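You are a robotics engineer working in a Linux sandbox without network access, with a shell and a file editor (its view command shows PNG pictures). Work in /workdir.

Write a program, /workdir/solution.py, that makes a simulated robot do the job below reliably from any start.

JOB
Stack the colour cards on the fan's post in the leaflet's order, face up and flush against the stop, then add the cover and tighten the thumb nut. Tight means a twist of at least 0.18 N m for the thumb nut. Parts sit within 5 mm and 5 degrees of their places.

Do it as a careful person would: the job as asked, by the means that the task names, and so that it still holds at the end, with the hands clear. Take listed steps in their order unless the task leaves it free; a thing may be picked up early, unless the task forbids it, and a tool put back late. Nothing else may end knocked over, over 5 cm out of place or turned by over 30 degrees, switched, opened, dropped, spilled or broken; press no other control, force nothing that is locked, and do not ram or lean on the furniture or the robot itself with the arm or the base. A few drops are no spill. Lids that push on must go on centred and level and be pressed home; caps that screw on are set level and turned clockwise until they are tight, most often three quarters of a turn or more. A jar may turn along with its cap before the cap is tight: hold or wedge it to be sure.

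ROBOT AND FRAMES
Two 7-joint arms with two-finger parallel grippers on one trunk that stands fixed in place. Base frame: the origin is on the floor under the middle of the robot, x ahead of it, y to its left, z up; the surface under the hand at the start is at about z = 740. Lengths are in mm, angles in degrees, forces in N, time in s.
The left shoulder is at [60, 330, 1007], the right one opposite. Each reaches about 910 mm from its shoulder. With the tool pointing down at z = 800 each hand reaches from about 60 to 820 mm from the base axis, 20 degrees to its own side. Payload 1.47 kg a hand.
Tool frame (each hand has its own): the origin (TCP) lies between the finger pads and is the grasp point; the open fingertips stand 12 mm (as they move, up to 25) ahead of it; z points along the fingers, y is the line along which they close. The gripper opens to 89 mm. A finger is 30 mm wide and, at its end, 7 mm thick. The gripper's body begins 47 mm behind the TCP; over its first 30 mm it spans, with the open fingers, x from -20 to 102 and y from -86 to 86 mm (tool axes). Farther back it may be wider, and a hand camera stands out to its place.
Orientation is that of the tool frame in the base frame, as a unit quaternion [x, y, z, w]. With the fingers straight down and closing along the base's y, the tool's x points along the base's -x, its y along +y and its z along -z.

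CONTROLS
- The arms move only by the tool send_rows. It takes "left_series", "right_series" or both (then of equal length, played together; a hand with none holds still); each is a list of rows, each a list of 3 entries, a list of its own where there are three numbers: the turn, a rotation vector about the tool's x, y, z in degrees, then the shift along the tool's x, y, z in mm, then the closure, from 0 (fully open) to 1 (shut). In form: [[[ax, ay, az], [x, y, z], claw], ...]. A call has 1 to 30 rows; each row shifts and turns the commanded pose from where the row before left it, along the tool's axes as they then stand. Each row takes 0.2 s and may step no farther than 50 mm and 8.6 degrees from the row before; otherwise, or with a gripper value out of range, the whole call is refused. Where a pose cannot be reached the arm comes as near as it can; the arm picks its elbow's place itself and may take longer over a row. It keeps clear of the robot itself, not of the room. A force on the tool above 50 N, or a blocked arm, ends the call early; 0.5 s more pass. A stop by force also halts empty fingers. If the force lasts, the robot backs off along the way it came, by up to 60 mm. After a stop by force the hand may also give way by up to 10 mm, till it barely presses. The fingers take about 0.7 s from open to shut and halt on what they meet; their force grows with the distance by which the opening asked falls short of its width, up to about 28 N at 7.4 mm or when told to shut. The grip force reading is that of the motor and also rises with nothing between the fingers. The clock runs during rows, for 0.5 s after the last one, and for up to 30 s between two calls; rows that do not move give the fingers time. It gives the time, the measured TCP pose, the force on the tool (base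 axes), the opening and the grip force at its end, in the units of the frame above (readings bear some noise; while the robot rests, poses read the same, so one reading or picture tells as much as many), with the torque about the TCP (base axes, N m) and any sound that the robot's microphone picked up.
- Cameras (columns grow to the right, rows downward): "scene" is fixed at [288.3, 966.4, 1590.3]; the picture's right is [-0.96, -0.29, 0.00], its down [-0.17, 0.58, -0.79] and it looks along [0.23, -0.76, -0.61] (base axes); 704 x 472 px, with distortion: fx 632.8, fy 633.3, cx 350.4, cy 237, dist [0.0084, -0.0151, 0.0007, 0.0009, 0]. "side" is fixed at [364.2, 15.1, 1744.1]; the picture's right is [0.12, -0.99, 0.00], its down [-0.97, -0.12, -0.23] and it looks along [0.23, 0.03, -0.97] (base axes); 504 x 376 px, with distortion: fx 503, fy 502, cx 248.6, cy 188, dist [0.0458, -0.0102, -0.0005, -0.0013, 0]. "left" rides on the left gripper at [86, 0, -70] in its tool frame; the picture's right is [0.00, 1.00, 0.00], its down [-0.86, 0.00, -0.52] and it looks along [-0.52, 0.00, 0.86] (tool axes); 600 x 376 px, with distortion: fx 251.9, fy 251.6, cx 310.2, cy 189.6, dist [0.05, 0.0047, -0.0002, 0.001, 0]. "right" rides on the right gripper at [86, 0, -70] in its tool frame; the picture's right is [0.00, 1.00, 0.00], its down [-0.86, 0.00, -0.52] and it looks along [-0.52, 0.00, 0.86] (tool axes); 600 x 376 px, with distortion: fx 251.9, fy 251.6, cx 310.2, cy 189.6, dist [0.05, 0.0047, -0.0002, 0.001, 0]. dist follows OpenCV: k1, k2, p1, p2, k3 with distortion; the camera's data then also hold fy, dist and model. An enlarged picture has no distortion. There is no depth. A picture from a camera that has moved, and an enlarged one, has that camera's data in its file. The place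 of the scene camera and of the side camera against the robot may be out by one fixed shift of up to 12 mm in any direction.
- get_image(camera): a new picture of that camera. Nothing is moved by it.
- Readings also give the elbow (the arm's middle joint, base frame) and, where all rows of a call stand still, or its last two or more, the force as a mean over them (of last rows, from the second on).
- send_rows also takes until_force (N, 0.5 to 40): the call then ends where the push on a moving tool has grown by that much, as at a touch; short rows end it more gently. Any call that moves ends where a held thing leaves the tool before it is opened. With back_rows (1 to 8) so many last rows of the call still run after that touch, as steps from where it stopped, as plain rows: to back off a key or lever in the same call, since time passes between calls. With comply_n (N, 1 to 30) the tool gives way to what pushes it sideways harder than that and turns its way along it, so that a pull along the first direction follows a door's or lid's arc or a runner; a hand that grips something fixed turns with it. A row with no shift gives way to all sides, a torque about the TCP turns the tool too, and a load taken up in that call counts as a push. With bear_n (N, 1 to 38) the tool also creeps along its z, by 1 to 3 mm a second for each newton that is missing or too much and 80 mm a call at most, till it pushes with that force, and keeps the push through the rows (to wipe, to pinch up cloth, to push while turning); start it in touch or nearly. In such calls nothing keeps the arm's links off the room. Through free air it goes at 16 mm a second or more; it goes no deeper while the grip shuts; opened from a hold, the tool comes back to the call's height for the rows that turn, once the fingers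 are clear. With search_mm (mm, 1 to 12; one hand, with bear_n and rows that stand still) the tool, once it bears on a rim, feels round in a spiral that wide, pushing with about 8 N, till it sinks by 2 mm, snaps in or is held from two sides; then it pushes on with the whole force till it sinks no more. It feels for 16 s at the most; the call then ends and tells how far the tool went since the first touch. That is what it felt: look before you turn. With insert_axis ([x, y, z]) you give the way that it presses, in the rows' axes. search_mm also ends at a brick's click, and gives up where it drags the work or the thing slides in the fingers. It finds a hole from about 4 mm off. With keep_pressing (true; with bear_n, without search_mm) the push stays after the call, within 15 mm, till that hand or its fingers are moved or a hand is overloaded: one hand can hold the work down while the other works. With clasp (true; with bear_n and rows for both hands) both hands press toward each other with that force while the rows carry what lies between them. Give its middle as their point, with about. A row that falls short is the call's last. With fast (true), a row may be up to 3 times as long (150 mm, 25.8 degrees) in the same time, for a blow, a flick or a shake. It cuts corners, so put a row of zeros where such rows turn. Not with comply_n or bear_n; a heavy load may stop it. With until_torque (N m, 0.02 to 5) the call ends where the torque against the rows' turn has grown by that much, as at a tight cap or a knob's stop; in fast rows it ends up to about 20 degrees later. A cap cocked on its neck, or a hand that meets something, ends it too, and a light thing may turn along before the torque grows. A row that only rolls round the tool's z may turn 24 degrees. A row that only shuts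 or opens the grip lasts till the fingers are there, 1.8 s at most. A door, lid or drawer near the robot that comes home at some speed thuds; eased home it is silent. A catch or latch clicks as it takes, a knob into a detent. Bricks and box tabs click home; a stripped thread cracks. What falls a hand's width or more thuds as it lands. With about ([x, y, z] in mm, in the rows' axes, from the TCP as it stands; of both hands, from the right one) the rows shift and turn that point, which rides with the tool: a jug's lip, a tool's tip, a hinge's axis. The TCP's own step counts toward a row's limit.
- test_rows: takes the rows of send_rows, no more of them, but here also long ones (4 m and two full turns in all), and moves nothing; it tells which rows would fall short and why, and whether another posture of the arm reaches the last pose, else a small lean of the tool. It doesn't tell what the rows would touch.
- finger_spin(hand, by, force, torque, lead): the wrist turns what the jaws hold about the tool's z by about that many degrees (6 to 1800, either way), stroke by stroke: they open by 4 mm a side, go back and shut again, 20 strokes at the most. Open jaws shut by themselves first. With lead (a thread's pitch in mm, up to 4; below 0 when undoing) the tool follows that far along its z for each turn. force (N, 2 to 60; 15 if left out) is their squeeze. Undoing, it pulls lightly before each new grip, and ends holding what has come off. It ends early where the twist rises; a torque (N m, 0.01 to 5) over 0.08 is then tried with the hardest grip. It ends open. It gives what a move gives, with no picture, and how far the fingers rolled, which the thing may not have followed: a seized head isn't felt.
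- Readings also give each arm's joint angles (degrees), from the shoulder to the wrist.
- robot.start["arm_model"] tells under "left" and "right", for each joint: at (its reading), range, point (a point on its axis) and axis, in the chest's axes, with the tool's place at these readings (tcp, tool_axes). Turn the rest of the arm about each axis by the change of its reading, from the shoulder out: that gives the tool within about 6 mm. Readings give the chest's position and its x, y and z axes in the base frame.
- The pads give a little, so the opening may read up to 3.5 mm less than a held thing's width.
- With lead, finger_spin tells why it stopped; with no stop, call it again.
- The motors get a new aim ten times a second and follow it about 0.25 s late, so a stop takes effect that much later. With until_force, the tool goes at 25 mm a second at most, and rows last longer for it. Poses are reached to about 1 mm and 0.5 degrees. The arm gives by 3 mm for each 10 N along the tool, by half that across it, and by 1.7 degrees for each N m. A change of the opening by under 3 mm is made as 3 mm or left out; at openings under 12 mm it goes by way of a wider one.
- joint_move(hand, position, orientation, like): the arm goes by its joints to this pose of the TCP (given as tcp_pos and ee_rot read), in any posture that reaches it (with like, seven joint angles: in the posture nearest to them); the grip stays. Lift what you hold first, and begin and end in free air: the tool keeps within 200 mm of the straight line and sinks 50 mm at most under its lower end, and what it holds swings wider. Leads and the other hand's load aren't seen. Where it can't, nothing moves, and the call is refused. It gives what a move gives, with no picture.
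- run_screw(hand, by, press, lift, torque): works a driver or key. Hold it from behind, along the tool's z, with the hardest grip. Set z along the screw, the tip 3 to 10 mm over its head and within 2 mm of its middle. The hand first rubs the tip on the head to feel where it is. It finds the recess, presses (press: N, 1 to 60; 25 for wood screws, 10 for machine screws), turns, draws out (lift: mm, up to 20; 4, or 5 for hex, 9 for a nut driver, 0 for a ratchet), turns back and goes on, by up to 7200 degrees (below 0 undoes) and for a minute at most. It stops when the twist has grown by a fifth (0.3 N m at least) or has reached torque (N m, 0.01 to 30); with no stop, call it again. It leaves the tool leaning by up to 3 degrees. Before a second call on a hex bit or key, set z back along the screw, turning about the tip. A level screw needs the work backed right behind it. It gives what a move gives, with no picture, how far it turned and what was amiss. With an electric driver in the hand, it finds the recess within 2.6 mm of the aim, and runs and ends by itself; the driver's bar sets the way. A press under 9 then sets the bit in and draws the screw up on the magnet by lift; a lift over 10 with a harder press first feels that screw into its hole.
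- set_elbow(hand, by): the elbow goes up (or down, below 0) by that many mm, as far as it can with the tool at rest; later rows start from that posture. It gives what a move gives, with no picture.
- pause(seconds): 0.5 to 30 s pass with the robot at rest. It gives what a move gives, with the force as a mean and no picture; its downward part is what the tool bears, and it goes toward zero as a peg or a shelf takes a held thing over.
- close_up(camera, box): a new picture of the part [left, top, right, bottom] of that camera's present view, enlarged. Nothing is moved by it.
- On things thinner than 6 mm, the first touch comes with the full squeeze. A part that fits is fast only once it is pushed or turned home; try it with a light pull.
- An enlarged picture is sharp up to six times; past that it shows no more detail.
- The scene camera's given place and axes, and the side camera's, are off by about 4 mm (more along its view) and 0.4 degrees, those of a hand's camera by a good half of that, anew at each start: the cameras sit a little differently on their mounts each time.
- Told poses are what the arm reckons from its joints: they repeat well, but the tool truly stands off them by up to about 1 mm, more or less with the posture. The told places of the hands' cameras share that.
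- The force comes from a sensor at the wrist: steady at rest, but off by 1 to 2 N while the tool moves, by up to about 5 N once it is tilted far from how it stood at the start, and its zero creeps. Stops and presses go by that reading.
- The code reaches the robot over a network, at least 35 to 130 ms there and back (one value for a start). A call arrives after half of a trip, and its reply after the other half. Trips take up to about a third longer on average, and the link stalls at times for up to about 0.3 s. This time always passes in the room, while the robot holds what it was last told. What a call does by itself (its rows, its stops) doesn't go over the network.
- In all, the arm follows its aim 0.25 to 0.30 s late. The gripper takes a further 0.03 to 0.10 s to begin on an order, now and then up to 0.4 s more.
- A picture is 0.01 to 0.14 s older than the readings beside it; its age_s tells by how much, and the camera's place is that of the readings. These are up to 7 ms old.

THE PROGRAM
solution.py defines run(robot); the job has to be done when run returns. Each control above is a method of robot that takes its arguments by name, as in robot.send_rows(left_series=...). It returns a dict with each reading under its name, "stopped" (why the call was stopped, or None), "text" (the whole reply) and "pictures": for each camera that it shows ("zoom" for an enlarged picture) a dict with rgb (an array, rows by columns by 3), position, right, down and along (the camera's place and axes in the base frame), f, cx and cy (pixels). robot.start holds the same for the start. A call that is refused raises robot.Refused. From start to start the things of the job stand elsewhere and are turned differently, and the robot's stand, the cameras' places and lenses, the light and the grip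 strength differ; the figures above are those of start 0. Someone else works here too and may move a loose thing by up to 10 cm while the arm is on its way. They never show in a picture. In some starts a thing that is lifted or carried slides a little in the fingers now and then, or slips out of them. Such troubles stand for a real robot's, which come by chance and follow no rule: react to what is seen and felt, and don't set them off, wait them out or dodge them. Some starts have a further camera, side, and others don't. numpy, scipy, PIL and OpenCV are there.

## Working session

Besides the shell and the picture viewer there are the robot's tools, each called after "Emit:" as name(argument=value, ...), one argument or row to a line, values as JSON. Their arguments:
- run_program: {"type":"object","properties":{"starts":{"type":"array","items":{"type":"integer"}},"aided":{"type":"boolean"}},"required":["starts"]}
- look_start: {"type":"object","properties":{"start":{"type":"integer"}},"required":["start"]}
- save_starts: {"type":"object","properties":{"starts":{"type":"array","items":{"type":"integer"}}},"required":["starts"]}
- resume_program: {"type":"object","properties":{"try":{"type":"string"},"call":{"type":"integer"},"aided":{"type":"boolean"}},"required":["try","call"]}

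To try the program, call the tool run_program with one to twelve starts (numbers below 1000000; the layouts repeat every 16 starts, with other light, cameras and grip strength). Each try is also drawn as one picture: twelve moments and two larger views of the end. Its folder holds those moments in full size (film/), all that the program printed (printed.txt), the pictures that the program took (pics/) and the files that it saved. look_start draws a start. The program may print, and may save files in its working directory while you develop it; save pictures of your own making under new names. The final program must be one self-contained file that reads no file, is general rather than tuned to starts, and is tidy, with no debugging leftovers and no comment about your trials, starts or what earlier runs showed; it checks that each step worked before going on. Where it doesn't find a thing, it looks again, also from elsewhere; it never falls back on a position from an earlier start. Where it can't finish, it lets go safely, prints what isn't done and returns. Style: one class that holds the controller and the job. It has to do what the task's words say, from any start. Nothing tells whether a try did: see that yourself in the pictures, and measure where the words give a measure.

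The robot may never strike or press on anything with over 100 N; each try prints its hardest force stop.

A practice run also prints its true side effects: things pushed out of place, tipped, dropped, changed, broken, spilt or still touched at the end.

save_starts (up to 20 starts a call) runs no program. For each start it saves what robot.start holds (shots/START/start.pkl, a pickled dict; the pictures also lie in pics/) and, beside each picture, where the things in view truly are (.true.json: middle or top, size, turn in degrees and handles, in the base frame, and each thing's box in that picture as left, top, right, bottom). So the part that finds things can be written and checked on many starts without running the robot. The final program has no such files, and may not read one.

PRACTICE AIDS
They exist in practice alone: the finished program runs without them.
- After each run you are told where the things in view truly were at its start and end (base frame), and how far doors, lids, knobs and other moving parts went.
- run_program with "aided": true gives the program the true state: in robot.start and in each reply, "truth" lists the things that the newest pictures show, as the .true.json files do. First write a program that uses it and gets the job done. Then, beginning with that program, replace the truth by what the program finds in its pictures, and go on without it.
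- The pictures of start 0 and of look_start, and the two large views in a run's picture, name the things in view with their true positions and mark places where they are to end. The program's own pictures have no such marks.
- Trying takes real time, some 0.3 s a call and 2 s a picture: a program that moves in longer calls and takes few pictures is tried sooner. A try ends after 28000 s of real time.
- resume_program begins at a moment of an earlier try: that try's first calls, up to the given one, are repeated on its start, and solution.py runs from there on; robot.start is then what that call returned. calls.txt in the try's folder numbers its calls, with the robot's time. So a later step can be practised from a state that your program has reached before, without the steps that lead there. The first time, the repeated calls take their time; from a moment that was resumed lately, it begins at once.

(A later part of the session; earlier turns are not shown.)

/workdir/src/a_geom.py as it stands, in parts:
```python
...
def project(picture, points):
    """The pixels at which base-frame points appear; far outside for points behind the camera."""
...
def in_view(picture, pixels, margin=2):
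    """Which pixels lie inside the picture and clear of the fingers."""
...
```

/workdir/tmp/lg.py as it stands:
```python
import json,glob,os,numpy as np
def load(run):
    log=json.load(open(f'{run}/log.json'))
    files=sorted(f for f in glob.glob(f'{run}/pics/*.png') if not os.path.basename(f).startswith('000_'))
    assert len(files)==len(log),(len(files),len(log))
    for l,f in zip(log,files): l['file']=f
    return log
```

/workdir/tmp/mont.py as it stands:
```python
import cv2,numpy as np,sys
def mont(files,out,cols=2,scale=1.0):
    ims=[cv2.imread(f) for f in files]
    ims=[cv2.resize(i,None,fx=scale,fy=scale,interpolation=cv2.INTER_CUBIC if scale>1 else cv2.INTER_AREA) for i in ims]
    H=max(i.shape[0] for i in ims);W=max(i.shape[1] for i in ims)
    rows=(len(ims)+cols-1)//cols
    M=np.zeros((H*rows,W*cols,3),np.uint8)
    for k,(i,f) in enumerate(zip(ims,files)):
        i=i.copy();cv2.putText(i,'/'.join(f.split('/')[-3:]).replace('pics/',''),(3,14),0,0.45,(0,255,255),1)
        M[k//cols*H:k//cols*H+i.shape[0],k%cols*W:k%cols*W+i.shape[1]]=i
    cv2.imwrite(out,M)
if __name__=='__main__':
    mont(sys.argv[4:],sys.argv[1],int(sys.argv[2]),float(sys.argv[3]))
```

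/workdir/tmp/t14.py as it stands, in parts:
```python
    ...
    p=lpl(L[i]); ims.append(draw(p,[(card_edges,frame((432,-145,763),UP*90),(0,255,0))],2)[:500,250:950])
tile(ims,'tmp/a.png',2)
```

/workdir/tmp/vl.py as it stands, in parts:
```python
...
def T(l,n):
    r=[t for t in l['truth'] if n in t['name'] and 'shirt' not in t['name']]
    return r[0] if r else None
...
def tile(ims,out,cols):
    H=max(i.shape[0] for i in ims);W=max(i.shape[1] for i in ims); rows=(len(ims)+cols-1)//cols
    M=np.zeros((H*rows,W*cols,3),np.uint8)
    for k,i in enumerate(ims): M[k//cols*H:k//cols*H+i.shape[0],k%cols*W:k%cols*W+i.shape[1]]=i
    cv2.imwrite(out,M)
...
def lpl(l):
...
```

Emit:
run_program(
  starts=[2,12,1,8,11,14,9,13],
  aided=true,
)

```text
start 2: the program ran to its end; ended at 787 s after 438 calls; force stops 0; side effects: none; picture: runs/014_start2/film.png
truly, at the start (base frame, mm): blue colour card middle [604.0, -155.0, 763.0], turned -90.0 degrees; teal colour card middle [676.0, 295.0, 763.0], turned -90.0 degrees; green colour card middle [748.0, -155.0, 763.0], turned -90.0 degrees; yellow colour card middle [532.0, 295.0, 763.0], turned -90.0 degrees; orange colour card middle [748.0, 295.0, 763.0], turned -90.0 degrees; red colour card middle [676.0, -155.0, 763.0], turned -90.0 degrees; pink colour card middle [604.0, 295.0, 763.0], turned -90.0 degrees; grey colour card middle [532.0, -155.0, 763.0], turned -90.0 degrees; fan cover middle [735.0, 70.0, 763.0], turned -90.0 degrees; thumb nut middle [499.0, 86.0, 759.0], turned 139.0 degrees; fan back middle [630.0, 70.0, 779.0], turned -90.0 degrees; colour fan board middle [640.0, 70.0, 750.0], turned -90.0 degrees
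truly, at the end (base frame, mm): blue colour card middle [629.0, 69.0, 763.0], turned -90.0 degrees; teal colour card middle [629.0, 69.0, 767.0], turned -90.0 degrees; green colour card middle [630.0, 69.0, 771.0], turned -90.0 degrees; yellow colour card middle [630.0, 69.0, 775.0], turned -90.0 degrees; orange colour card middle [629.0, 69.0, 779.0], turned -90.0 degrees; red colour card middle [629.0, 70.0, 783.0], turned -90.0 degrees; pink colour card middle [630.0, 70.0, 787.0], turned -91.0 degrees; grey colour card middle [629.0, 70.0, 791.0], turned -90.0 degrees; fan cover middle [629.0, 70.0, 795.0], turned -90.0 degrees; thumb nut middle [630.0, 130.0, 804.0], turned 104.0 degrees; grey t-shirt middle [603.0, 598.0, 781.0], its own corners (two of the hem, then the upper outer ends) [[734.0, 597.0, 743.0], [587.0, 574.0, 742.0], [700.0, 702.0, 741.0], [688.0, 531.0, 741.0]], the middle of its top edge [473.0, 623.0, 747.0], 13% lying open

start 12: the program ran to its end; ended at 682 s after 399 calls; force stops 0; side effects: none; picture: runs/014_start12/film.png
truly, at the start (base frame, mm): blue colour card middle [504.0, -205.0, 763.0], turned -90.0 degrees; teal colour card middle [576.0, 245.0, 763.0], turned -90.0 degrees; green colour card middle [648.0, -205.0, 763.0], turned -90.0 degrees; yellow colour card middle [432.0, 245.0, 763.0], turned -90.0 degrees; orange colour card middle [648.0, 245.0, 763.0], turned -90.0 degrees; red colour card middle [576.0, -205.0, 763.0], turned -90.0 degrees; pink colour card middle [504.0, 245.0, 763.0], turned -90.0 degrees; grey colour card middle [432.0, -205.0, 763.0], turned -90.0 degrees; fan cover middle [635.0, 20.0, 763.0], turned -90.0 degrees; thumb nut middle [393.0, -20.0,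 759.0], turned 127.0 degrees; fan back middle [530.0, 20.0, 779.0], turned -90.0 degrees; colour fan board middle [540.0, 20.0, 750.0], turned -90.0 degrees; leaflet middle [814.0, -41.0, 873.0], turned -91.0 degrees; grey t-shirt middle [503.0, 548.0, 781.0], its own corners (two of the hem, then the upper outer ends) [[634.0, 547.0, 743.0], [487.0, 524.0, 742.0], [600.0, 652.0, 741.0], [588.0, 481.0, 741.0]], the middle of its top edge [373.0, 573.0, 747.0], 13% lying open
truly, at the end (base frame, mm): blue colour card middle [530.0, 20.0, 763.0], turned -90.0 degrees; teal colour card middle [530.0, 21.0, 767.0], turned -90.0 degrees; green colour card middle [530.0, 20.0, 771.0], turned -90.0 degrees; yellow colour card middle [530.0, 20.0, 775.0], turned -90.0 degrees; orange colour card middle [530.0, 21.0, 779.0], turned -90.0 degrees; red colour card middle [530.0, 20.0, 783.0], turned -90.0 degrees; pink colour card middle [530.0, 21.0, 787.0], turned -90.0 degrees; grey colour card middle [530.0, 20.0, 791.0], turned -90.0 degrees; fan cover middle [530.0, 21.0, 795.0], turned -90.0 degrees; thumb nut middle [531.0, 80.0, 804.0], turned 137.0 degrees; grey t-shirt middle [503.0, 548.0, 781.0], its own corners (two of the hem, then the upper outer ends) [[634.0, 547.0, 743.0], [487.0, 524.0, 742.0], [600.0, 652.0, 741.0], [588.0, 481.0, 741.0]], the middle of its top edge [373.0, 573.0, 747.0], 13% lying open; fan back middle [530.0, 20.0, 779.0], turned -90.0 degrees; colour fan board middle [540.0, 20.0, 750.0], turned -90.0 degrees

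start 1: the program ran to its end; ended at 639 s after 386 calls; force stops 0; side effects: none; picture: runs/014_start1/film.png
truly, at the start (base frame, mm): blue colour card middle [504.0, -305.0, 763.0], turned -90.0 degrees; teal colour card middle [576.0, 145.0, 763.0], turned -90.0 degrees; green colour card middle [648.0, -305.0, 763.0], turned -90.0 degrees; yellow colour card middle [432.0, 145.0, 763.0], turned -90.0 degrees; orange colour card middle [648.0, 145.0, 763.0], turned -90.0 degrees; red colour card middle [576.0, -305.0, 763.0], turned -90.0 degrees; pink colour card middle [504.0, 145.0, 763.0], turned -90.0 degrees; grey colour card middle [432.0, -305.0, 763.0], turned -90.0 degrees; fan cover middle [635.0, -80.0, 763.0], turned -90.0 degrees; thumb nut middle [451.0, -187.0, 759.0], turned -114.0 degrees; fan back middle [530.0, -80.0, 779.0], turned -90.0 degrees; colour fan board middle [540.0, -80.0, 750.0], turned -90.0 degrees
truly, at the end (base frame, mm): blue colour card middle [530.0, -80.0, 763.0], turned -90.0 degrees; teal colour card middle [530.0, -80.0, 767.0], turned -90.0 degrees; green colour card middle [530.0, -80.0, 771.0], turned -90.0 degrees; yellow colour card middle [530.0, -80.0, 775.0], turned -90.0 degrees; orange colour card middle [530.0, -80.0, 779.0], turned -90.0 degrees; red colour card middle [530.0, -80.0, 783.0], turned -89.0 degrees; pink colour card middle [530.0, -80.0, 787.0], turned -90.0 degrees; grey colour card middle [530.0, -80.0, 791.0], turned -90.0 degrees; fan cover middle [530.0, -80.0, 795.0], turned -90.0 degrees; thumb nut middle [530.0, -20.0, 804.0], turned -144.0 degrees; grey t-shirt middle [502.0, 448.0, 781.0], its own corners (two of the hem, then the upper outer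 ends) [[634.0, 447.0, 743.0], [487.0, 424.0, 742.0], [599.0, 553.0, 741.0], [588.0, 382.0, 741.0]], the middle of its top edge [373.0, 473.0, 747.0], 13% lying open; fan back middle [530.0, -80.0, 779.0], turned -90.0 degrees; colour fan board middle [540.0, -80.0, 750.0], turned -90.0 degrees

start 8: the program ran to its end; ended at 835 s after 451 calls; force stops 0; side effects: none; picture: runs/014_start8/film.png
truly, at the start (base frame, mm): blue colour card middle [604.0, -205.0, 763.0], turned -90.0 degrees; teal colour card middle [676.0, 245.0, 763.0], turned -90.0 degrees; green colour card middle [748.0, -205.0, 763.0], turned -90.0 degrees; yellow colour card middle [532.0, 245.0, 763.0], turned -90.0 degrees; orange colour card middle [748.0, 245.0, 763.0], turned -90.0 degrees; red colour card middle [676.0, -205.0, 763.0], turned -90.0 degrees; pink colour card middle [604.0, 245.0, 763.0], turned -90.0 degrees; grey colour card middle [532.0, -205.0, 763.0], turned -90.0 degrees; fan cover middle [735.0, 20.0, 763.0], turned -90.0 degrees; thumb nut middle [512.0, -80.0, 759.0], turned 89.0 degrees; fan back middle [630.0, 20.0, 779.0], turned -90.0 degrees; colour fan board middle [640.0, 20.0, 750.0], turned -90.0 degrees
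truly, at the end (base frame, mm): blue colour card middle [630.0, 20.0, 763.0], turned -90.0 degrees; teal colour card middle [630.0, 20.0, 767.0], turned -90.0 degrees; green colour card middle [630.0, 20.0, 771.0], turned -90.0 degrees; yellow colour card middle [630.0, 20.0, 775.0], turned -90.0 degrees; orange colour card middle [630.0, 20.0, 779.0], turned -90.0 degrees; red colour card middle [630.0, 20.0, 783.0], turned -90.0 degrees; pink colour card middle [630.0, 20.0, 787.0], turned -90.0 degrees; grey colour card middle [630.0, 20.0, 791.0], turned -90.0 degrees; fan cover middle [630.0, 20.0, 795.0], turned -90.0 degrees; thumb nut middle [630.0, 80.0, 804.0], turned 59.0 degrees; grey t-shirt middle [602.0, 548.0, 781.0], its own corners (two of the hem, then the upper outer ends) [[734.0, 547.0, 743.0], [587.0, 524.0, 742.0], [699.0, 653.0, 741.0], [687.0, 482.0, 741.0]], the middle of its top edge [473.0, 573.0, 747.0], 13% lying open

start 11: the program ran to its end; ended at 927 s after 620 calls; force stops 0; side effects: pressed on rack with the arm or base; picture: runs/014_start11/film.png
truly, at the start (base frame, mm): blue colour card middle [504.0, -305.0, 763.0], turned -90.0 degrees; teal colour card middle [576.0, 145.0, 763.0], turned -90.0 degrees; green colour card middle [648.0, -305.0, 763.0], turned -90.0 degrees; yellow colour card middle [432.0, 145.0, 763.0], turned -90.0 degrees; orange colour card middle [648.0, 145.0, 763.0], turned -90.0 degrees; red colour card middle [576.0, -305.0, 763.0], turned -90.0 degrees; pink colour card middle [504.0, 145.0, 763.0], turned -90.0 degrees; grey colour card middle [432.0, -305.0, 763.0], turned -90.0 degrees; fan cover middle [635.0, -80.0, 763.0], turned -90.0 degrees; thumb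 nut middle [460.0, -103.0, 759.0], turned -93.0 degrees; fan back middle [530.0, -80.0, 779.0], turned -90.0 degrees; colour fan board middle [540.0, -80.0, 750.0], turned -90.0 degrees; grey t-shirt middle [502.0, 448.0, 781.0], its own corners (two of the hem, then the upper outer ends) [[634.0, 447.0, 743.0], [487.0, 424.0, 742.0], [599.0, 553.0, 741.0], [588.0, 382.0, 741.0]], the middle of its top edge [373.0, 473.0, 747.0], 13% lying open
truly, at the end (base frame, mm): blue colour card middle [530.0, -79.0, 763.0], turned -90.0 degrees; teal colour card middle [530.0, -79.0, 767.0], turned -90.0 degrees; green colour card middle [530.0, -79.0, 771.0], turned -90.0 degrees; yellow colour card middle [530.0, -79.0, 775.0], turned -90.0 degrees; orange colour card middle [530.0, -79.0, 778.0], turned -90.0 degrees; red colour card middle [530.0, -79.0, 782.0], turned -90.0 degrees; pink colour card middle [530.0, -79.0, 786.0], turned -90.0 degrees; grey colour card middle [530.0, -79.0, 790.0], turned -90.0 degrees; fan cover middle [531.0, -80.0, 794.0], turned -90.0 degrees; thumb nut middle [531.0, -19.0, 803.0], turned 102.0 degrees; grey t-shirt middle [502.0, 448.0, 781.0], its own corners (two of the hem, then the upper outer ends) [[634.0, 447.0, 743.0], [487.0, 424.0, 742.0], [599.0, 553.0, 741.0], [588.0, 382.0, 741.0]], the middle of its top edge [373.0, 473.0, 747.0], 13% lying open; fan back middle [531.0, -79.0, 779.0], turned -90.0 degrees; colour fan board middle [540.0, -80.0, 750.0], turned -90.0 degrees
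Stopped with 9 of 9 cards on the post: the thumb nut was not found.
Not done: tighten the thumb nut.

start 14: the program ran to its end; ended at 857 s after 476 calls; force stops 0; side effects: none; picture: runs/014_start14/film.png
truly, at the start (base frame, mm): blue colour card middle [604.0, -205.0, 763.0], turned -90.0 degrees; teal colour card middle [676.0, 245.0, 763.0], turned -90.0 degrees; green colour card middle [748.0, -205.0, 763.0], turned -90.0 degrees; yellow colour card middle [532.0, 245.0, 763.0], turned -90.0 degrees; orange colour card middle [748.0, 245.0, 763.0], turned -90.0 degrees; red colour card middle [676.0, -205.0, 763.0], turned -90.0 degrees; pink colour card middle [604.0, 245.0, 763.0], turned -90.0 degrees; grey colour card middle [532.0, -205.0, 763.0], turned -90.0 degrees; fan cover middle [735.0, 20.0, 763.0], turned -90.0 degrees; thumb nut middle [477.0, -13.0, 752.0], turned -100.0 degrees; fan back middle [630.0, 20.0, 779.0], turned -90.0 degrees; colour fan board middle [640.0, 20.0, 750.0], turned -90.0 degrees; grey t-shirt middle [602.0, 548.0, 781.0], its own corners (two of the hem, then the upper outer ends) [[734.0, 547.0, 743.0], [587.0, 524.0, 742.0], [699.0, 653.0, 741.0], [687.0, 482.0, 741.0]], the middle of its top edge [473.0, 573.0, 747.0], 13% lying open
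truly, at the end (base frame, mm): blue colour card middle [631.0, 20.0, 763.0], turned -89.0 degrees; teal colour card middle [631.0, 19.0, 767.0], turned -89.0 degrees; green colour card middle [631.0, 19.0, 771.0], turned -89.0 degrees; yellow colour card middle [631.0, 19.0, 775.0], turned -89.0 degrees; orange colour card middle [631.0, 19.0, 778.0], turned -89.0 degrees; red colour card middle [631.0, 20.0, 782.0], turned -89.0 degrees; pink colour card middle [631.0, 20.0, 786.0], turned -89.0 degrees; grey colour card middle [618.0, -118.0, 763.0], turned -57.0 degrees; fan cover middle [631.0, 19.0, 790.0], turned -89.0 degrees; thumb nut middle [630.0, 80.0, 804.0], turned -23.0 degrees; grey t-shirt middle [602.0, 548.0, 781.0], its own corners (two of the hem, then the upper outer ends) [[734.0, 547.0, 743.0], [587.0, 524.0, 742.0], [699.0, 653.0, 741.0], [687.0, 482.0, 741.0]], the middle of its top edge [473.0, 573.0, 747.0], 13% lying open

start 9: the program ran to its end; ended at 835 s after 556 calls; force stops 0; side effects: none; picture: runs/014_start9/film.png
truly, at the start (base frame, mm): blue colour card middle [554.0, -205.0, 763.0], turned -90.0 degrees; teal colour card middle [626.0, 245.0, 763.0], turned -90.0 degrees; green colour card middle [698.0, -205.0, 763.0], turned -90.0 degrees; yellow colour card middle [482.0, 245.0, 763.0], turned -90.0 degrees; orange colour card middle [698.0, 245.0, 763.0], turned -90.0 degrees; red colour card middle [626.0, -205.0, 763.0], turned -90.0 degrees; pink colour card middle [554.0, 245.0, 763.0], turned -90.0 degrees; grey colour card middle [482.0, -205.0, 763.0], turned -90.0 degrees; fan cover middle [685.0, 20.0, 763.0], turned -90.0 degrees; thumb nut middle [455.0, 39.0, 759.0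], turned 159.0 degrees; fan back middle [580.0, 20.0, 779.0], turned -90.0 degrees; colour fan board middle [590.0, 20.0, 750.0], turned -90.0 degrees
truly, at the end (base frame, mm): blue colour card middle [580.0, 19.0, 763.0], turned -90.0 degrees; teal colour card middle [580.0, 20.0, 767.0], turned -90.0 degrees; green colour card middle [580.0, 19.0, 771.0], turned -90.0 degrees; yellow colour card middle [580.0, 20.0, 775.0], turned -90.0 degrees; orange colour card middle [580.0, 20.0, 778.0], turned -90.0 degrees; red colour card middle [580.0, 20.0, 782.0], turned -90.0 degrees; pink colour card middle [580.0, 20.0, 786.0], turned -90.0 degrees; grey colour card middle [580.0, 20.0, 790.0], turned -90.0 degrees; fan cover middle [581.0, 20.0, 794.0], turned -90.0 degrees; thumb nut middle [581.0, 79.0, 803.0], turned -49.0 degrees; grey t-shirt middle [552.0, 548.0, 781.0], its own corners (two of the hem, then the upper outer ends) [[684.0, 547.0, 743.0], [537.0, 524.0, 742.0], [649.0, 653.0, 741.0], [637.0, 482.0, 741.0]], the middle of its top edge [423.0, 573.0, 747.0], 13% lying open
Stopped with 9 of 9 cards on the post: the thumb nut was not found.
Not done: tighten the thumb nut.

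start 13: the program ran to its end; ended at 869 s after 506 calls; force stops 0; side effects: none; picture: runs/014_start13/film.png
truly, at the start (base frame, mm): blue colour card middle [554.0, -205.0, 763.0], turned -90.0 degrees; teal colour card middle [626.0, 245.0, 763.0], turned -90.0 degrees; green colour card middle [698.0, -205.0, 763.0], turned -90.0 degrees; yellow colour card middle [482.0, 245.0, 763.0], turned -90.0 degrees; orange colour card middle [698.0, 245.0, 763.0], turned -90.0 degrees; red colour card middle [626.0, -205.0, 763.0], turned -90.0 degrees; pink colour card middle [554.0, 245.0, 763.0], turned -90.0 degrees; grey colour card middle [482.0, -205.0, 763.0], turned -90.0 degrees; fan cover middle [685.0, 20.0, 763.0], turned -90.0 degrees; thumb nut middle [504.0, -94.0, 759.0], turned 92.0 degrees; fan back middle [580.0, 20.0, 779.0], turned -90.0 degrees; colour fan board middle [590.0, 20.0, 750.0], turned -90.0 degrees; grey t-shirt middle [553.0, 548.0, 781.0], its own corners (two of the hem, then the upper outer ends) [[684.0, 547.0, 743.0], [537.0, 524.0, 742.0], [650.0, 652.0, 741.0], [638.0, 481.0, 741.0]], the middle of its top edge [423.0, 573.0, 747.0], 13% lying open
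truly, at the end (base frame, mm): blue colour card middle [580.0, 20.0, 763.0], turned -90.0 degrees; teal colour card middle [580.0, 20.0, 767.0], turned -90.0 degrees; green colour card middle [580.0, 20.0, 771.0], turned -90.0 degrees; yellow colour card middle [580.0, 20.0, 775.0], turned -90.0 degrees; orange colour card middle [580.0, 20.0, 779.0], turned -90.0 degrees; red colour card middle [580.0, 20.0, 783.0], turned -90.0 degrees; pink colour card middle [580.0, 20.0, 787.0], turned -90.0 degrees; grey colour card middle [580.0, 20.0, 791.0], turned -90.0 degrees; fan cover middle [580.0, 20.0, 795.0], turned -90.0 degrees; thumb nut middle [580.0, 79.0, 804.0], turned 75.0 degrees; grey t-shirt middle [553.0, 548.0, 781.0], its own corners (two of the hem, then the upper outer ends) [[684.0, 547.0, 743.0], [537.0, 524.0, 742.0], [650.0, 652.0, 741.0], [638.0, 481.0, 741.0]], the middle of its top edge [423.0, 573.0, 747.0], 13% lying open; fan back middle [580.0, 19.0, 779.0], turned -90.0 degrees
```

```bash
cd /workdir && grep -h "DROP" runs/014_*/out.txt | sed 's/^ *//' | cut -c1-150; echo; sed -n '/DROP 7/,/@@ add_card/p' runs/014_start14/out.txt | cut -c1-200 | head -40
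```

```text
** DROP 4 at 5/7 <565.6 -26.5 854.5 h90.9 t179.9> TRUE orange [593.0, 24.0, 763.0] y-90.0 t0
** DROP 7 at 2/6 <465.8 -229.5 854.3 h90.6 t179.7> TRUE grey [431.0, -304.0, 763.0] y-90.0 t0
** DROP 0 at 2/6 <514.4 -230.7 852.6 h90.2 t179.7> TRUE blue [507.0, -296.0, 763.0] y-90.0 t0
** DROP 3 at 6/7 <519.0 -63.4 852.4 h91.0 t179.8> TRUE yellow [492.0, -15.0, 764.0] y-89.0 t32
** DROP 5 at 6/6 <532.0 -99.8 853.5 h91.6 t179.9> TRUE red [546.0, -167.0, 780.0] y-88.0 t19
** DROP 9 at 3/3 <532.6 -62.9 852.5 h90.4 t179.9> TRUE nut [477.0, -86.0, 759.0] y-95.0 t180
** DROP 9 at 4/4 <530.8 37.2 853.1 h89.7 t179.7> TRUE nut [465.0, 14.0, 759.0] y114.0 t0
** DROP 4 at 4/7 <632.2 109.1 851.7 h91.5 t179.5> TRUE orange [667.0, 178.0, 764.0] y-90.0 t2
** DROP 6 at 3/7 <566.6 146.3 851.5 h91.0 t179.8> TRUE pink [560.0, 195.0, 763.0] y-90.0 t6
** DROP 7 at 6/6 <581.9 0.4 852.2 h91.8 t179.6> TRUE grey [533.0, -64.0, 758.0] y-84.0 t13
** DROP 8 at 1/3 <652.1 20.2 850.6 h91.0 t180.0> TRUE cover [676.0, 15.0, 763.0] y-90.0 t0
** DROP 9 at 2/5 <524.1 -42.7 851.8 h90.3 t179.6> TRUE nut [490.0, -94.0, 759.0] y107.0 t0
** DROP 2 at 1/6 <728.9 -162.8 853.3 h90.2 t179.7> TRUE green [747.0, -203.0, 763.0] y-91.0 t0
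** DROP 5 at 4/6 <646.1 -64.3 853.8 h91.0 t179.7> TRUE red [660.0, -138.0, 764.0] y-90.0 t2
** DROP 6 at 4/7 <620.9 110.6 853.0 h90.6 t179.7> TRUE pink [614.0, 179.0, 764.0] y-90.0 t2
** DROP 7 at 6/6 <633.7 1.3 853.9 h91.1 t179.9> TRUE grey [607.0, -73.0, 793.0] y-98.0 t31
** DROP 1 at 4/7 <650.9 159.0 852.9 h90.9 t179.7> TRUE teal [660.0, 211.0, 764.0] y-90.0 t2
** DROP 5 at 1/6 <668.5 -114.7 853.5 h90.5 t179.8> TRUE red [674.0, -145.0, 763.0] y-92.0 t0
** DROP 9 at 1/4 <531.9 87.2 852.8 h89.8 t179.7> TRUE nut [502.0, 85.0, 759.0] y144.0 t0
** DROP 0 at 3/6 <617.5 -97.6 853.9 h90.9 t179.7> TRUE blue [609.0, -164.0, 762.0] y-90.0 t6
** DROP 4 at 5/7 <665.6 74.0 853.8 h91.5 t179.9> TRUE orange [691.0, 123.0, 763.0] y-91.0 t0
** DROP 5 at 6/6 <632.1 2.2 853.3 h91.3 t179.8> TRUE red [642.0, -50.0, 783.0] y-89.0 t0
** DROP 6 at 2/7 <611.4 181.0 852.9 h90.6 t179.7> TRUE pink [604.0, 243.0, 763.0] y-89.0 t0
** DROP 7 at 5/6 <615.7 -32.1 853.1 h91.0 t179.8> TRUE grey [585.0, -91.0, 761.0] y-83.0 t2
** DROP 9 at 2/5 <559.9 -33.3 853.6 h90.1 t180.0> TRUE nut [511.0, -79.0, 759.0] y88.0 t0
** DROP 0 at 1/5 <559.6 -156.9 853.9 h90.5 t179.9> TRUE blue [556.0, -200.0, 763.0] y-89.0 t0
** DROP 1 at 6/7 <587.8 37.0 853.5 h91.0 t180.0> TRUE teal [601.0, 100.0, 765.0] y-77.0 t15
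** DROP 9 at 2/4 <534.7 -8.7 853.4 h89.4 t179.8> TRUE nut [457.0, -45.0, 759.0] y17.0 t180

   ** DROP 7 at 6/6 <633.7 1.3 853.9 h91.1 t179.9> TRUE grey [607.0, -73.0, 793.0] y-98.0 t31
   card_in_hand[right <52.1 -1.4 15.1 h-0.0 t179.8>] -> None
  thread -> False
  find_card [card<631.3 53.4 838.8 h91.2 t0.0>] t=445
   #71 right
    .cards_in -> [<734.4 81.6 764.7 h89.8 t0.1> <630.2 81.1 791.5 h90.6 t2.1> <708.5 -274.5 739.4 h0.1 t24.3>]
   spot_card[pic [632.54  -6.58] card<630.2 81.1 791.5 h90.6 t2.1>] -> True TRUE grey [606.0, -73.0, 792.0] y-94.0 t28
  find_card -> None TRUE grey [606.0, -73.0, 792.0] y-94.0 t28
 add_card -> None
 @@ add_card calls=297
```

```bash
cd /workdir && sed -n '/^fetch_nut/,$p' runs/014_start9/out.txt | grep -v "best_fit\|^ *#" | cut -c1-210 | head -70
```

```text
fetch_nut [] t=525
 find_nut [] t=525
  .fit_nut -> fit<454.4 39.4 760.3 h119.6 t12.1> s0.93 [0.92 0.95 0.   0.  ] v1.00
 find_nut -> None nut<454.4 39.4 760.3 h119.6 t12.1> gap -45.9 TRUE nut [455.0, 39.0, 759.0] y159.0 t0
 nut_grip[0] -> [left <460.9 41.9 778.5 h20.9 t180.0>]
  .fit_nut -> fit<454.3 37.8 761.4 h0.2 t0.2> s0.90 [0.94 0.75 0.   0.  ] v1.00
 measure_nut[left <460.9 41.9 778.5 h20.9 t180.0>] -> True nut<454.3 37.8 761.4 h0.2 t0.2> gap -44.8 TRUE nut [455.0, 39.0, 759.0] y159.0 t0
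 nut_grip[0] -> [left <454.3 37.8 780.6 h89.5 t180.0>]
 nut_grip[0] -> [left <454.3 37.8 780.6 h89.5 t180.0>]
  .fit_nut -> fit<454.6 37.8 761.9 h-120.1 t0.5> s0.93 [0.96 0.85 0.   0.  ] v1.00
 measure_nut[left <454.3 37.8 780.6 h89.5 t180.0>] -> True nut<454.6 37.8 761.9 h-120.1 t0.5> gap -44.3 TRUE nut [455.0, 39.0, 759.0] y159.0 t0
 nut_grip[0] -> [left <454.6 37.8 781.1 h89.5 t180.0>]
 find_nut [] t=558
  .fit_nut -> fit<492.5 -53.2 761.3 h0.0 t0.1> s0.92 [1.   0.65 0.   0.  ] v1.00
 find_nut -> None nut<492.5 -53.2 761.3 h0.0 t0.1> gap -44.8 TRUE nut [493.0, -52.0, 759.0] y159.0 t0
 nut_grip[1] -> [left <492.5 -53.2 780.6 h89.5 t180.0>]
  .fit_nut -> fit<492.8 -53.5 761.5 h-120.0 t0.2> s0.96 [1.   0.82 0.   0.  ] v1.00
 measure_nut[left <492.5 -53.2 780.6 h89.5 t180.0>] -> True nut<492.8 -53.5 761.5 h-120.0 t0.2> gap -44.7 TRUE nut [493.0, -52.0, 759.0] y159.0 t0
 nut_grip[1] -> [left <492.8 -53.5 780.7 h89.5 t180.0>]
 ! 578.1 left at <492.9 -53.4 853.7 h89.6 t179.7> aim <492.9 -53.7 853.6 h89.5 t179.9> op 11.5 F [-0.2, 0.2, 0.3] stopped in row 3 (left hand): the held thing left the tool; the commanded pose is now the measur
 find_nut [] t=579
  .fit_nut -> fit<491.7 -50.4 761.3 h-0.0 t0.5> s0.92 [0.97 0.75 0.   0.  ] v1.00
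 find_nut -> None nut<491.7 -50.4 761.3 h-0.0 t0.5> gap -44.9 TRUE nut [490.0, -52.0, 759.0] y143.0 t0
 nut_grip[2] -> [left <491.7 -50.4 780.5 h89.5 t180.0>]
  .fit_nut -> fit<489.6 -53.3 761.3 h-120.1 t0.1> s0.96 [0.99 0.88 0.   0.  ] v1.00
 measure_nut[left <491.7 -50.4 780.5 h89.5 t180.0>] -> True nut<489.6 -53.3 761.3 h-120.1 t0.1> gap -44.8 TRUE nut [490.0, -52.0, 759.0] y143.0 t0
 nut_grip[2] -> [left <489.6 -53.3 780.6 h89.5 t180.0>]
 start_nut [left <-0.1 -0.7 18.9 h-150.3 t179.7>] t=608
  ** DROP 9 at 2/4 <534.7 -8.7 853.4 h89.4 t179.8> TRUE nut [457.0, -45.0, 759.0] y17.0 t180
  nut_in_hand[left <-0.1 -0.7 18.9 h-150.3 t179.7>] -> None
 start_nut -> False nut<489.6 -53.3 761.3 h-120.1 t0.1> gap -44.8 TRUE nut [457.0, -45.0, 759.0] y17.0 t180
 find_nut [] t=610
  .fit_nut -> fit<458.2 -44.2 758.5 h-0.0 t0.6> s0.93 [1.  0.7 0.  0. ] v1.00
 find_nut -> None nut<458.2 -44.2 758.5 h-0.0 t0.6> gap -47.6 TRUE nut [457.0, -45.0, 759.0] y17.0 t180
 nut_grip[3] -> [left <458.2 -44.2 777.8 h89.5 t180.0>]
  .fit_nut -> fit<456.6 -46.1 758.6 h-119.9 t0.5> s0.87 [0.96 0.57 0.   0.  ] v1.00
 measure_nut[left <458.2 -44.2 777.8 h89.5 t180.0>] -> True nut<456.6 -46.1 758.6 h-119.9 t0.5> gap -47.5 TRUE nut [457.0, -45.0, 759.0] y17.0 t180
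 nut_grip[3] -> [left <456.6 -46.1 777.9 h89.5 t180.0>]
 start_nut [left <0.8 -0.3 19.7 h-150.5 t179.5>] t=642
  nut_in_hand[left <0.8 -0.3 19.7 h-150.5 t179.5>] -> <0.8 -0.0 19.9 h-150.5 t179.4>
  sight_post[left] -> True fan<580.3 78.0 761.6 h89.5 t0.0> TRUE back [580.0, 20.0, 779.0] y-90.0 t0
  ! 651.4 left at <579.3 77.9 822.8 h17.2 t179.8> aim <580.3 77.2 838.0 h89.6 t180.0> op 23.9 F [-2.1, 1.7, 4.6]  [] J [2.4, 33.0, 27.4, 100.5, -18.8, 51.0, 55.3]
 start_nut -> True nut<580.1 78.1 802.9 h167.8 t0.6> gap -3.2 TRUE nut [581.0, 79.0, 803.0] y-49.0 t180
fetch_nut -> None
@@ fetch_nut calls=444
tighten_nut [] t=654
 centre_on_nut[left] -> False nut<580.2 77.4 802.5 h167.8 t0.4> gap -3.7 TRUE nut [581.0, 79.0, 803.0] y-49.0 t180
tighten_nut -> False
fetch_nut [] t=657
 find_nut [] t=657
  .fit_nut -> fit<579.4 64.4 767.5 h78.8 t25.9> s0.48 [0.45 0.55 0.   0.  ] v1.00
  .fit_nut -> fit<796.8 46.8 768.5 h-80.4 t123.3> s0.61 [0.6  0.   0.63 0.  ] v1.00
  .fit_nut -> fit<579.3 33.9 762.0 h-163.4 t19.8> s0.52 [0.52 0.41 1.   0.  ] v1.00
  .fit_nut -> fit<603.8 106.0 767.7 h113.4 t62.3> s0.51 [0.51 0.52 0.   0.  ] v1.00
  .fit_nut -> fit<584.6 90.4 760.9 h6.2 t49.6> s0.69 [0.7  0.   0.68 0.  ] v1.00
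  .fit_nut -> fit<515.2 -278.0 765.2 h-140.6 t134.5> s0.44 [0.58 0.   0.   0.  ] v1.00
  .fit_nut -> fit<709.0 -249.2 767.6 h169.4 t48.2> s0.63 [0.82 0.   0.06 0.  ] v1.00
  .fit_nut -> fit<480.2 -272.0 759.4 h0.1 t131.8> s0.44 [0.58 0.   0.   0.  ] v1.00
  .fit_nut -> fit<698.1 -145.5 762.2 h0.6 t62.7> s0.61 [0.79 0.   0.07 0.  ] v1.00
  .fit_nut -> fit<616.8 -278.0 765.0 h168.6 t134.6> s0.44 [0.58 0.   0.   0.  ] v1.00
  .fit_nut -> fit<569.5 64.9 765.9 h118.6 t18.3> s0.50 [0.36 0.9  0.   0.  ] v1.00
  .fit_nut -> fit<589.7 90.8 763.9 h-86.7 t137.5> s0.54 [0.53 0.32 0.68 0.  ] v1.00
  .fit_nut -> fit<798.2 41.5 766.0 h-80.7 t126.5> s0.55 [0.63 0.   0.3  0.  ] v1.00
  .fit_nut -> fit<610.6 318.7 764.3 h-0.0 t41.4> s0.50 [0.62 0.   0.13 0.  ] v1.00
  .fit_nut -> fit<341.8 408.7 762.6 h-86.6 t127.7> s0.62 [0.71 0.   0.33 0.  ] v1.00
  .fit_nut -> fit<701.1 191.3 762.0 h179.6 t83.3> s0.52 [0.65 0.   0.12 0.  ] v1.00
  .fit_nut -> fit<694.4 275.6 765.9 h-82.0 t71.3> s0.42 [0.45 0.36 0.   0.  ] v1.00
  .fit_nut -> fit<685.3 301.3 761.7 h-0.5 t65.2> s0.54 [0.46 0.   0.74 0.  ] v1.00
  .fit_nut -> fit<578.5 125.7 761.5 h2.9 t109.3> s0.57 [0.54 0.56 1.   0.  ] v1.00
  .fit_nut -> fit<811.3 -77.1 756.5 h92.1 t50.3> s0.54 [0.73 0.   0.   0.  ] v1.00
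```

```bash
cd /workdir && sed -n '/^fetch_nut/,$p' runs/014_start11/out.txt | grep -v "best_fit\|^ *#\|\.fit_nut" | cut -c1-250 | head -70; cat > tmp/t15.py <<'EOF'
from vl import *
ims=[]
for run in ('014_start9','014_start11'):
    L=load('runs/'+run); n=0
    for i,l in enumerate(L):
        t=T(l,'nut')
        if l['tag'] in('find_nut','measure_nut','nut_in_hand','centre_on_nut') and l['zoom'] and t and n<12:
            p=lpl(l); c=project(p,np.array(t['centre'],float))
            if in_view(p,c):
                n+=1; im=cv2.resize(p['rgb'][...,::-1],(400,250)); cv2.putText(im,'%s %d t%s'%(run[9:],i,t.get('tilt')),(3,15),0,0.5,(0,255,0)); ims.append(im)
tile(ims,'tmp/a.png',4)
EOF
python3 tmp/t15.py
```

```text
fetch_nut [] t=681
 find_nut [] t=681
 find_nut -> None nut<460.1 -104.0 758.5 h0.0 t0.3> gap -46.8 TRUE nut [460.0, -103.0, 759.0] y-93.0 t0
 nut_grip[0] -> [right <460.1 -104.0 777.8 h90.3 t180.0>]
 measure_nut[right <460.1 -104.0 777.8 h90.3 t180.0>] -> True nut<460.6 -103.6 760.1 h0.0 t0.7> gap -45.2 TRUE nut [460.0, -103.0, 759.0] y-93.0 t0
 nut_grip[0] -> [right <460.6 -103.6 779.3 h90.3 t180.0>]
 start_nut [right <0.7 -0.4 18.6 h90.3 t179.4>] t=699
  ** DROP 9 at 3/3 <532.6 -62.9 852.5 h90.4 t179.9> TRUE nut [477.0, -86.0, 759.0] y-95.0 t180
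  nut_in_hand[right <0.7 -0.4 18.6 h90.3 t179.4>] -> None
 start_nut -> False nut<460.6 -103.6 760.1 h0.0 t0.7> gap -45.2 TRUE nut [477.0, -86.0, 759.0] y-95.0 t180
 find_nut [] t=702
 find_nut -> None nut<477.1 -86.2 757.2 h80.0 t0.8> gap -48.1 TRUE nut [477.0, -86.0, 759.0] y-95.0 t180
 nut_grip[1] -> [right <477.1 -86.2 776.4 h-179.7 t180.0>]
 measure_nut[right <477.1 -86.2 776.4 h-179.7 t180.0>] -> True nut<477.8 -85.9 759.0 h-40.0 t0.5> gap -46.3 TRUE nut [477.0, -86.0, 759.0] y-95.0 t180
 nut_grip[1] -> [right <477.8 -85.9 778.2 h-179.7 t180.0>]
 start_nut [right <-0.3 -0.3 19.1 h-139.7 t179.6>] t=719
  nut_in_hand[right <-0.3 -0.3 19.1 h-139.7 t179.6>] -> <0.6 1.3 19.9 h-139.7 t179.3>
  sight_post[right] -> True fan<532.2 -20.1 760.8 h90.3 t0.0> TRUE back [531.0, -79.0, 779.0] y-90.0 t0
  ! 730.3 right at <530.9 -19.6 822.6 h17.8 t179.8> aim <530.9 -20.8 837.1 h90.3 t180.0> op 26.1 F [-1.5, -2.0, 4.1]  [] J [27.1, 27.8, 7.0, 104.7, -4.6, 47.7, 18.4]
 start_nut -> True nut<531.9 -20.6 802.7 h157.5 t0.9> gap -2.6 TRUE nut [531.0, -19.0, 803.0] y102.0 t180
fetch_nut -> None
@@ fetch_nut calls=503
tighten_nut [] t=733
 centre_on_nut[right] -> False nut<531.9 -20.1 801.7 h157.5 t0.2> gap -3.6 TRUE nut [531.0, -19.0, 803.0] y102.0 t180
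tighten_nut -> False
fetch_nut [] t=736
 find_nut [] t=736
 find_nut -> None nut<616.6 -19.2 764.6 h-0.3 t49.8> gap -40.7 TRUE nut [531.0, -19.0, 803.0] y102.0 t180
 nut_grip[0] -> [right <616.6 -26.2 782.8 h-90.5 t180.0>]
 measure_nut[right <616.6 -26.2 782.8 h-90.5 t180.0>] -> False nut<616.6 -19.2 764.6 h-0.3 t49.8> gap -40.7 TRUE nut [531.0, -19.0, 803.0] y102.0 t180
 find_nut [] t=769
END t=927 calls=620 cpu=186Traceback (most recent call last):
  File "/workdir/tmp/t15.py", line 4, in <module>
    L=load('runs/'+run); n=0
  File "/workdir/tmp/lg.py", line 5, in load
    assert len(files)==len(log),(len(files),len(log))
           ^^^^^^^^^^^^^^^^^^^^
AssertionError: (173, 170)
```

View /workdir/tmp/a.png

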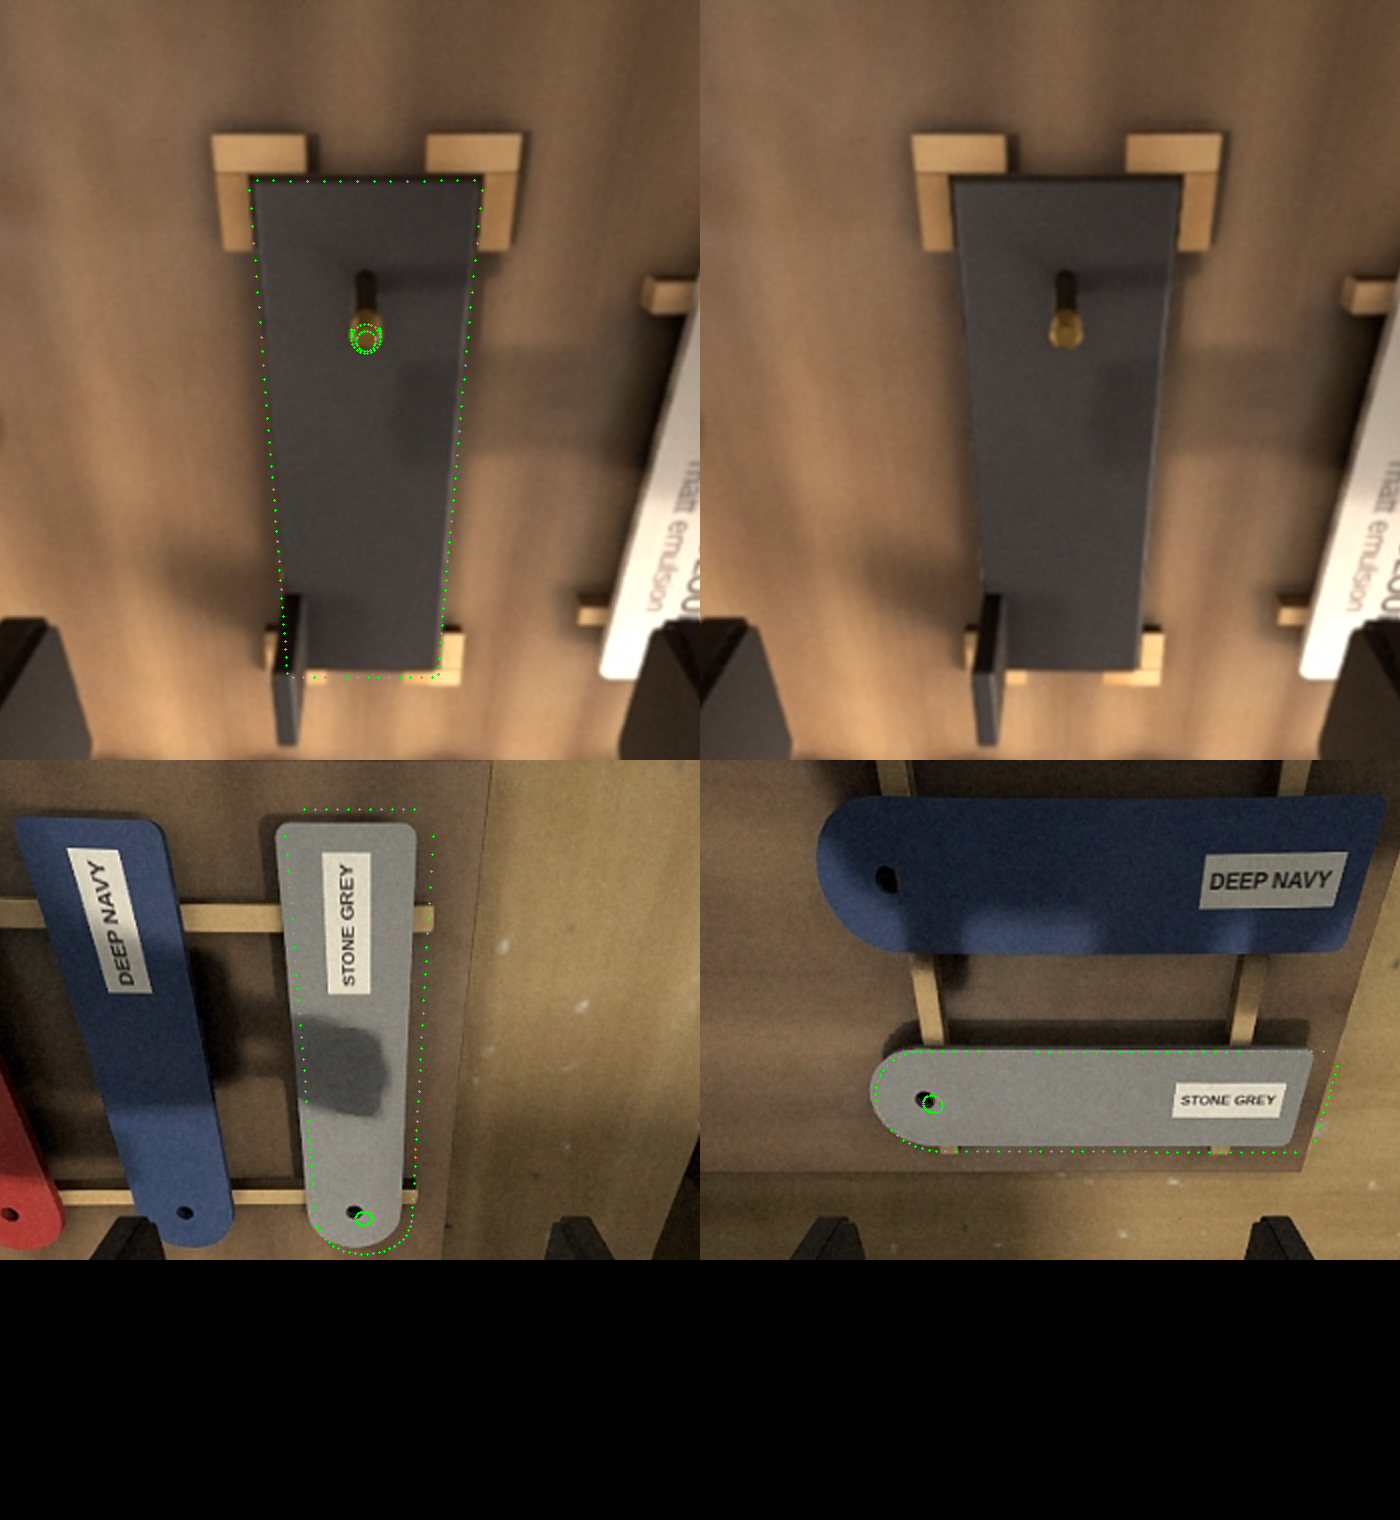

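```bash
cd /workdir && cat tmp/lg.py && python3 - <<'EOF'
s=open('tmp/lg.py').read()
s=s.replace("    assert len(files)","    if log and 'call' in log[0]: files=[run+'/pics/%03d_%s.png'%(l['call'],'zoom' if l['zoom'] else l['cam']) for l in log]\n    assert len(files)")
open('tmp/lg.py','w').write(s)
EOF
python3 tmp/t15.py
```

```text
import json,glob,os,numpy as np
def load(run):
    log=json.load(open(f'{run}/log.json'))
    files=sorted(f for f in glob.glob(f'{run}/pics/*.png') if not os.path.basename(f).startswith('000_'))
    assert len(files)==len(log),(len(files),len(log))
    for l,f in zip(log,files): l['file']=f
    return logTraceback (most recent call last):
  File "/workdir/tmp/t15.py", line 8, in <module>
    p=lpl(l); c=project(p,np.array(t['centre'],float))
  File "/workdir/tmp/vl.py", line 43, in lpl
    p=lp(l['file'])
  File "/workdir/tmp/vl.py", line 8, in lp
    d=json.load(open(f[:-4]+'.json')); d={k:(np.array(v,float) if isinstance(v,list) else v) for k,v in d.items()}
                ~~~~^^^^^^^^^^^^^^^^
FileNotFoundError: [Errno 2] No such file or directory: 'runs/014_start9/pics/368_zoom.json'
```

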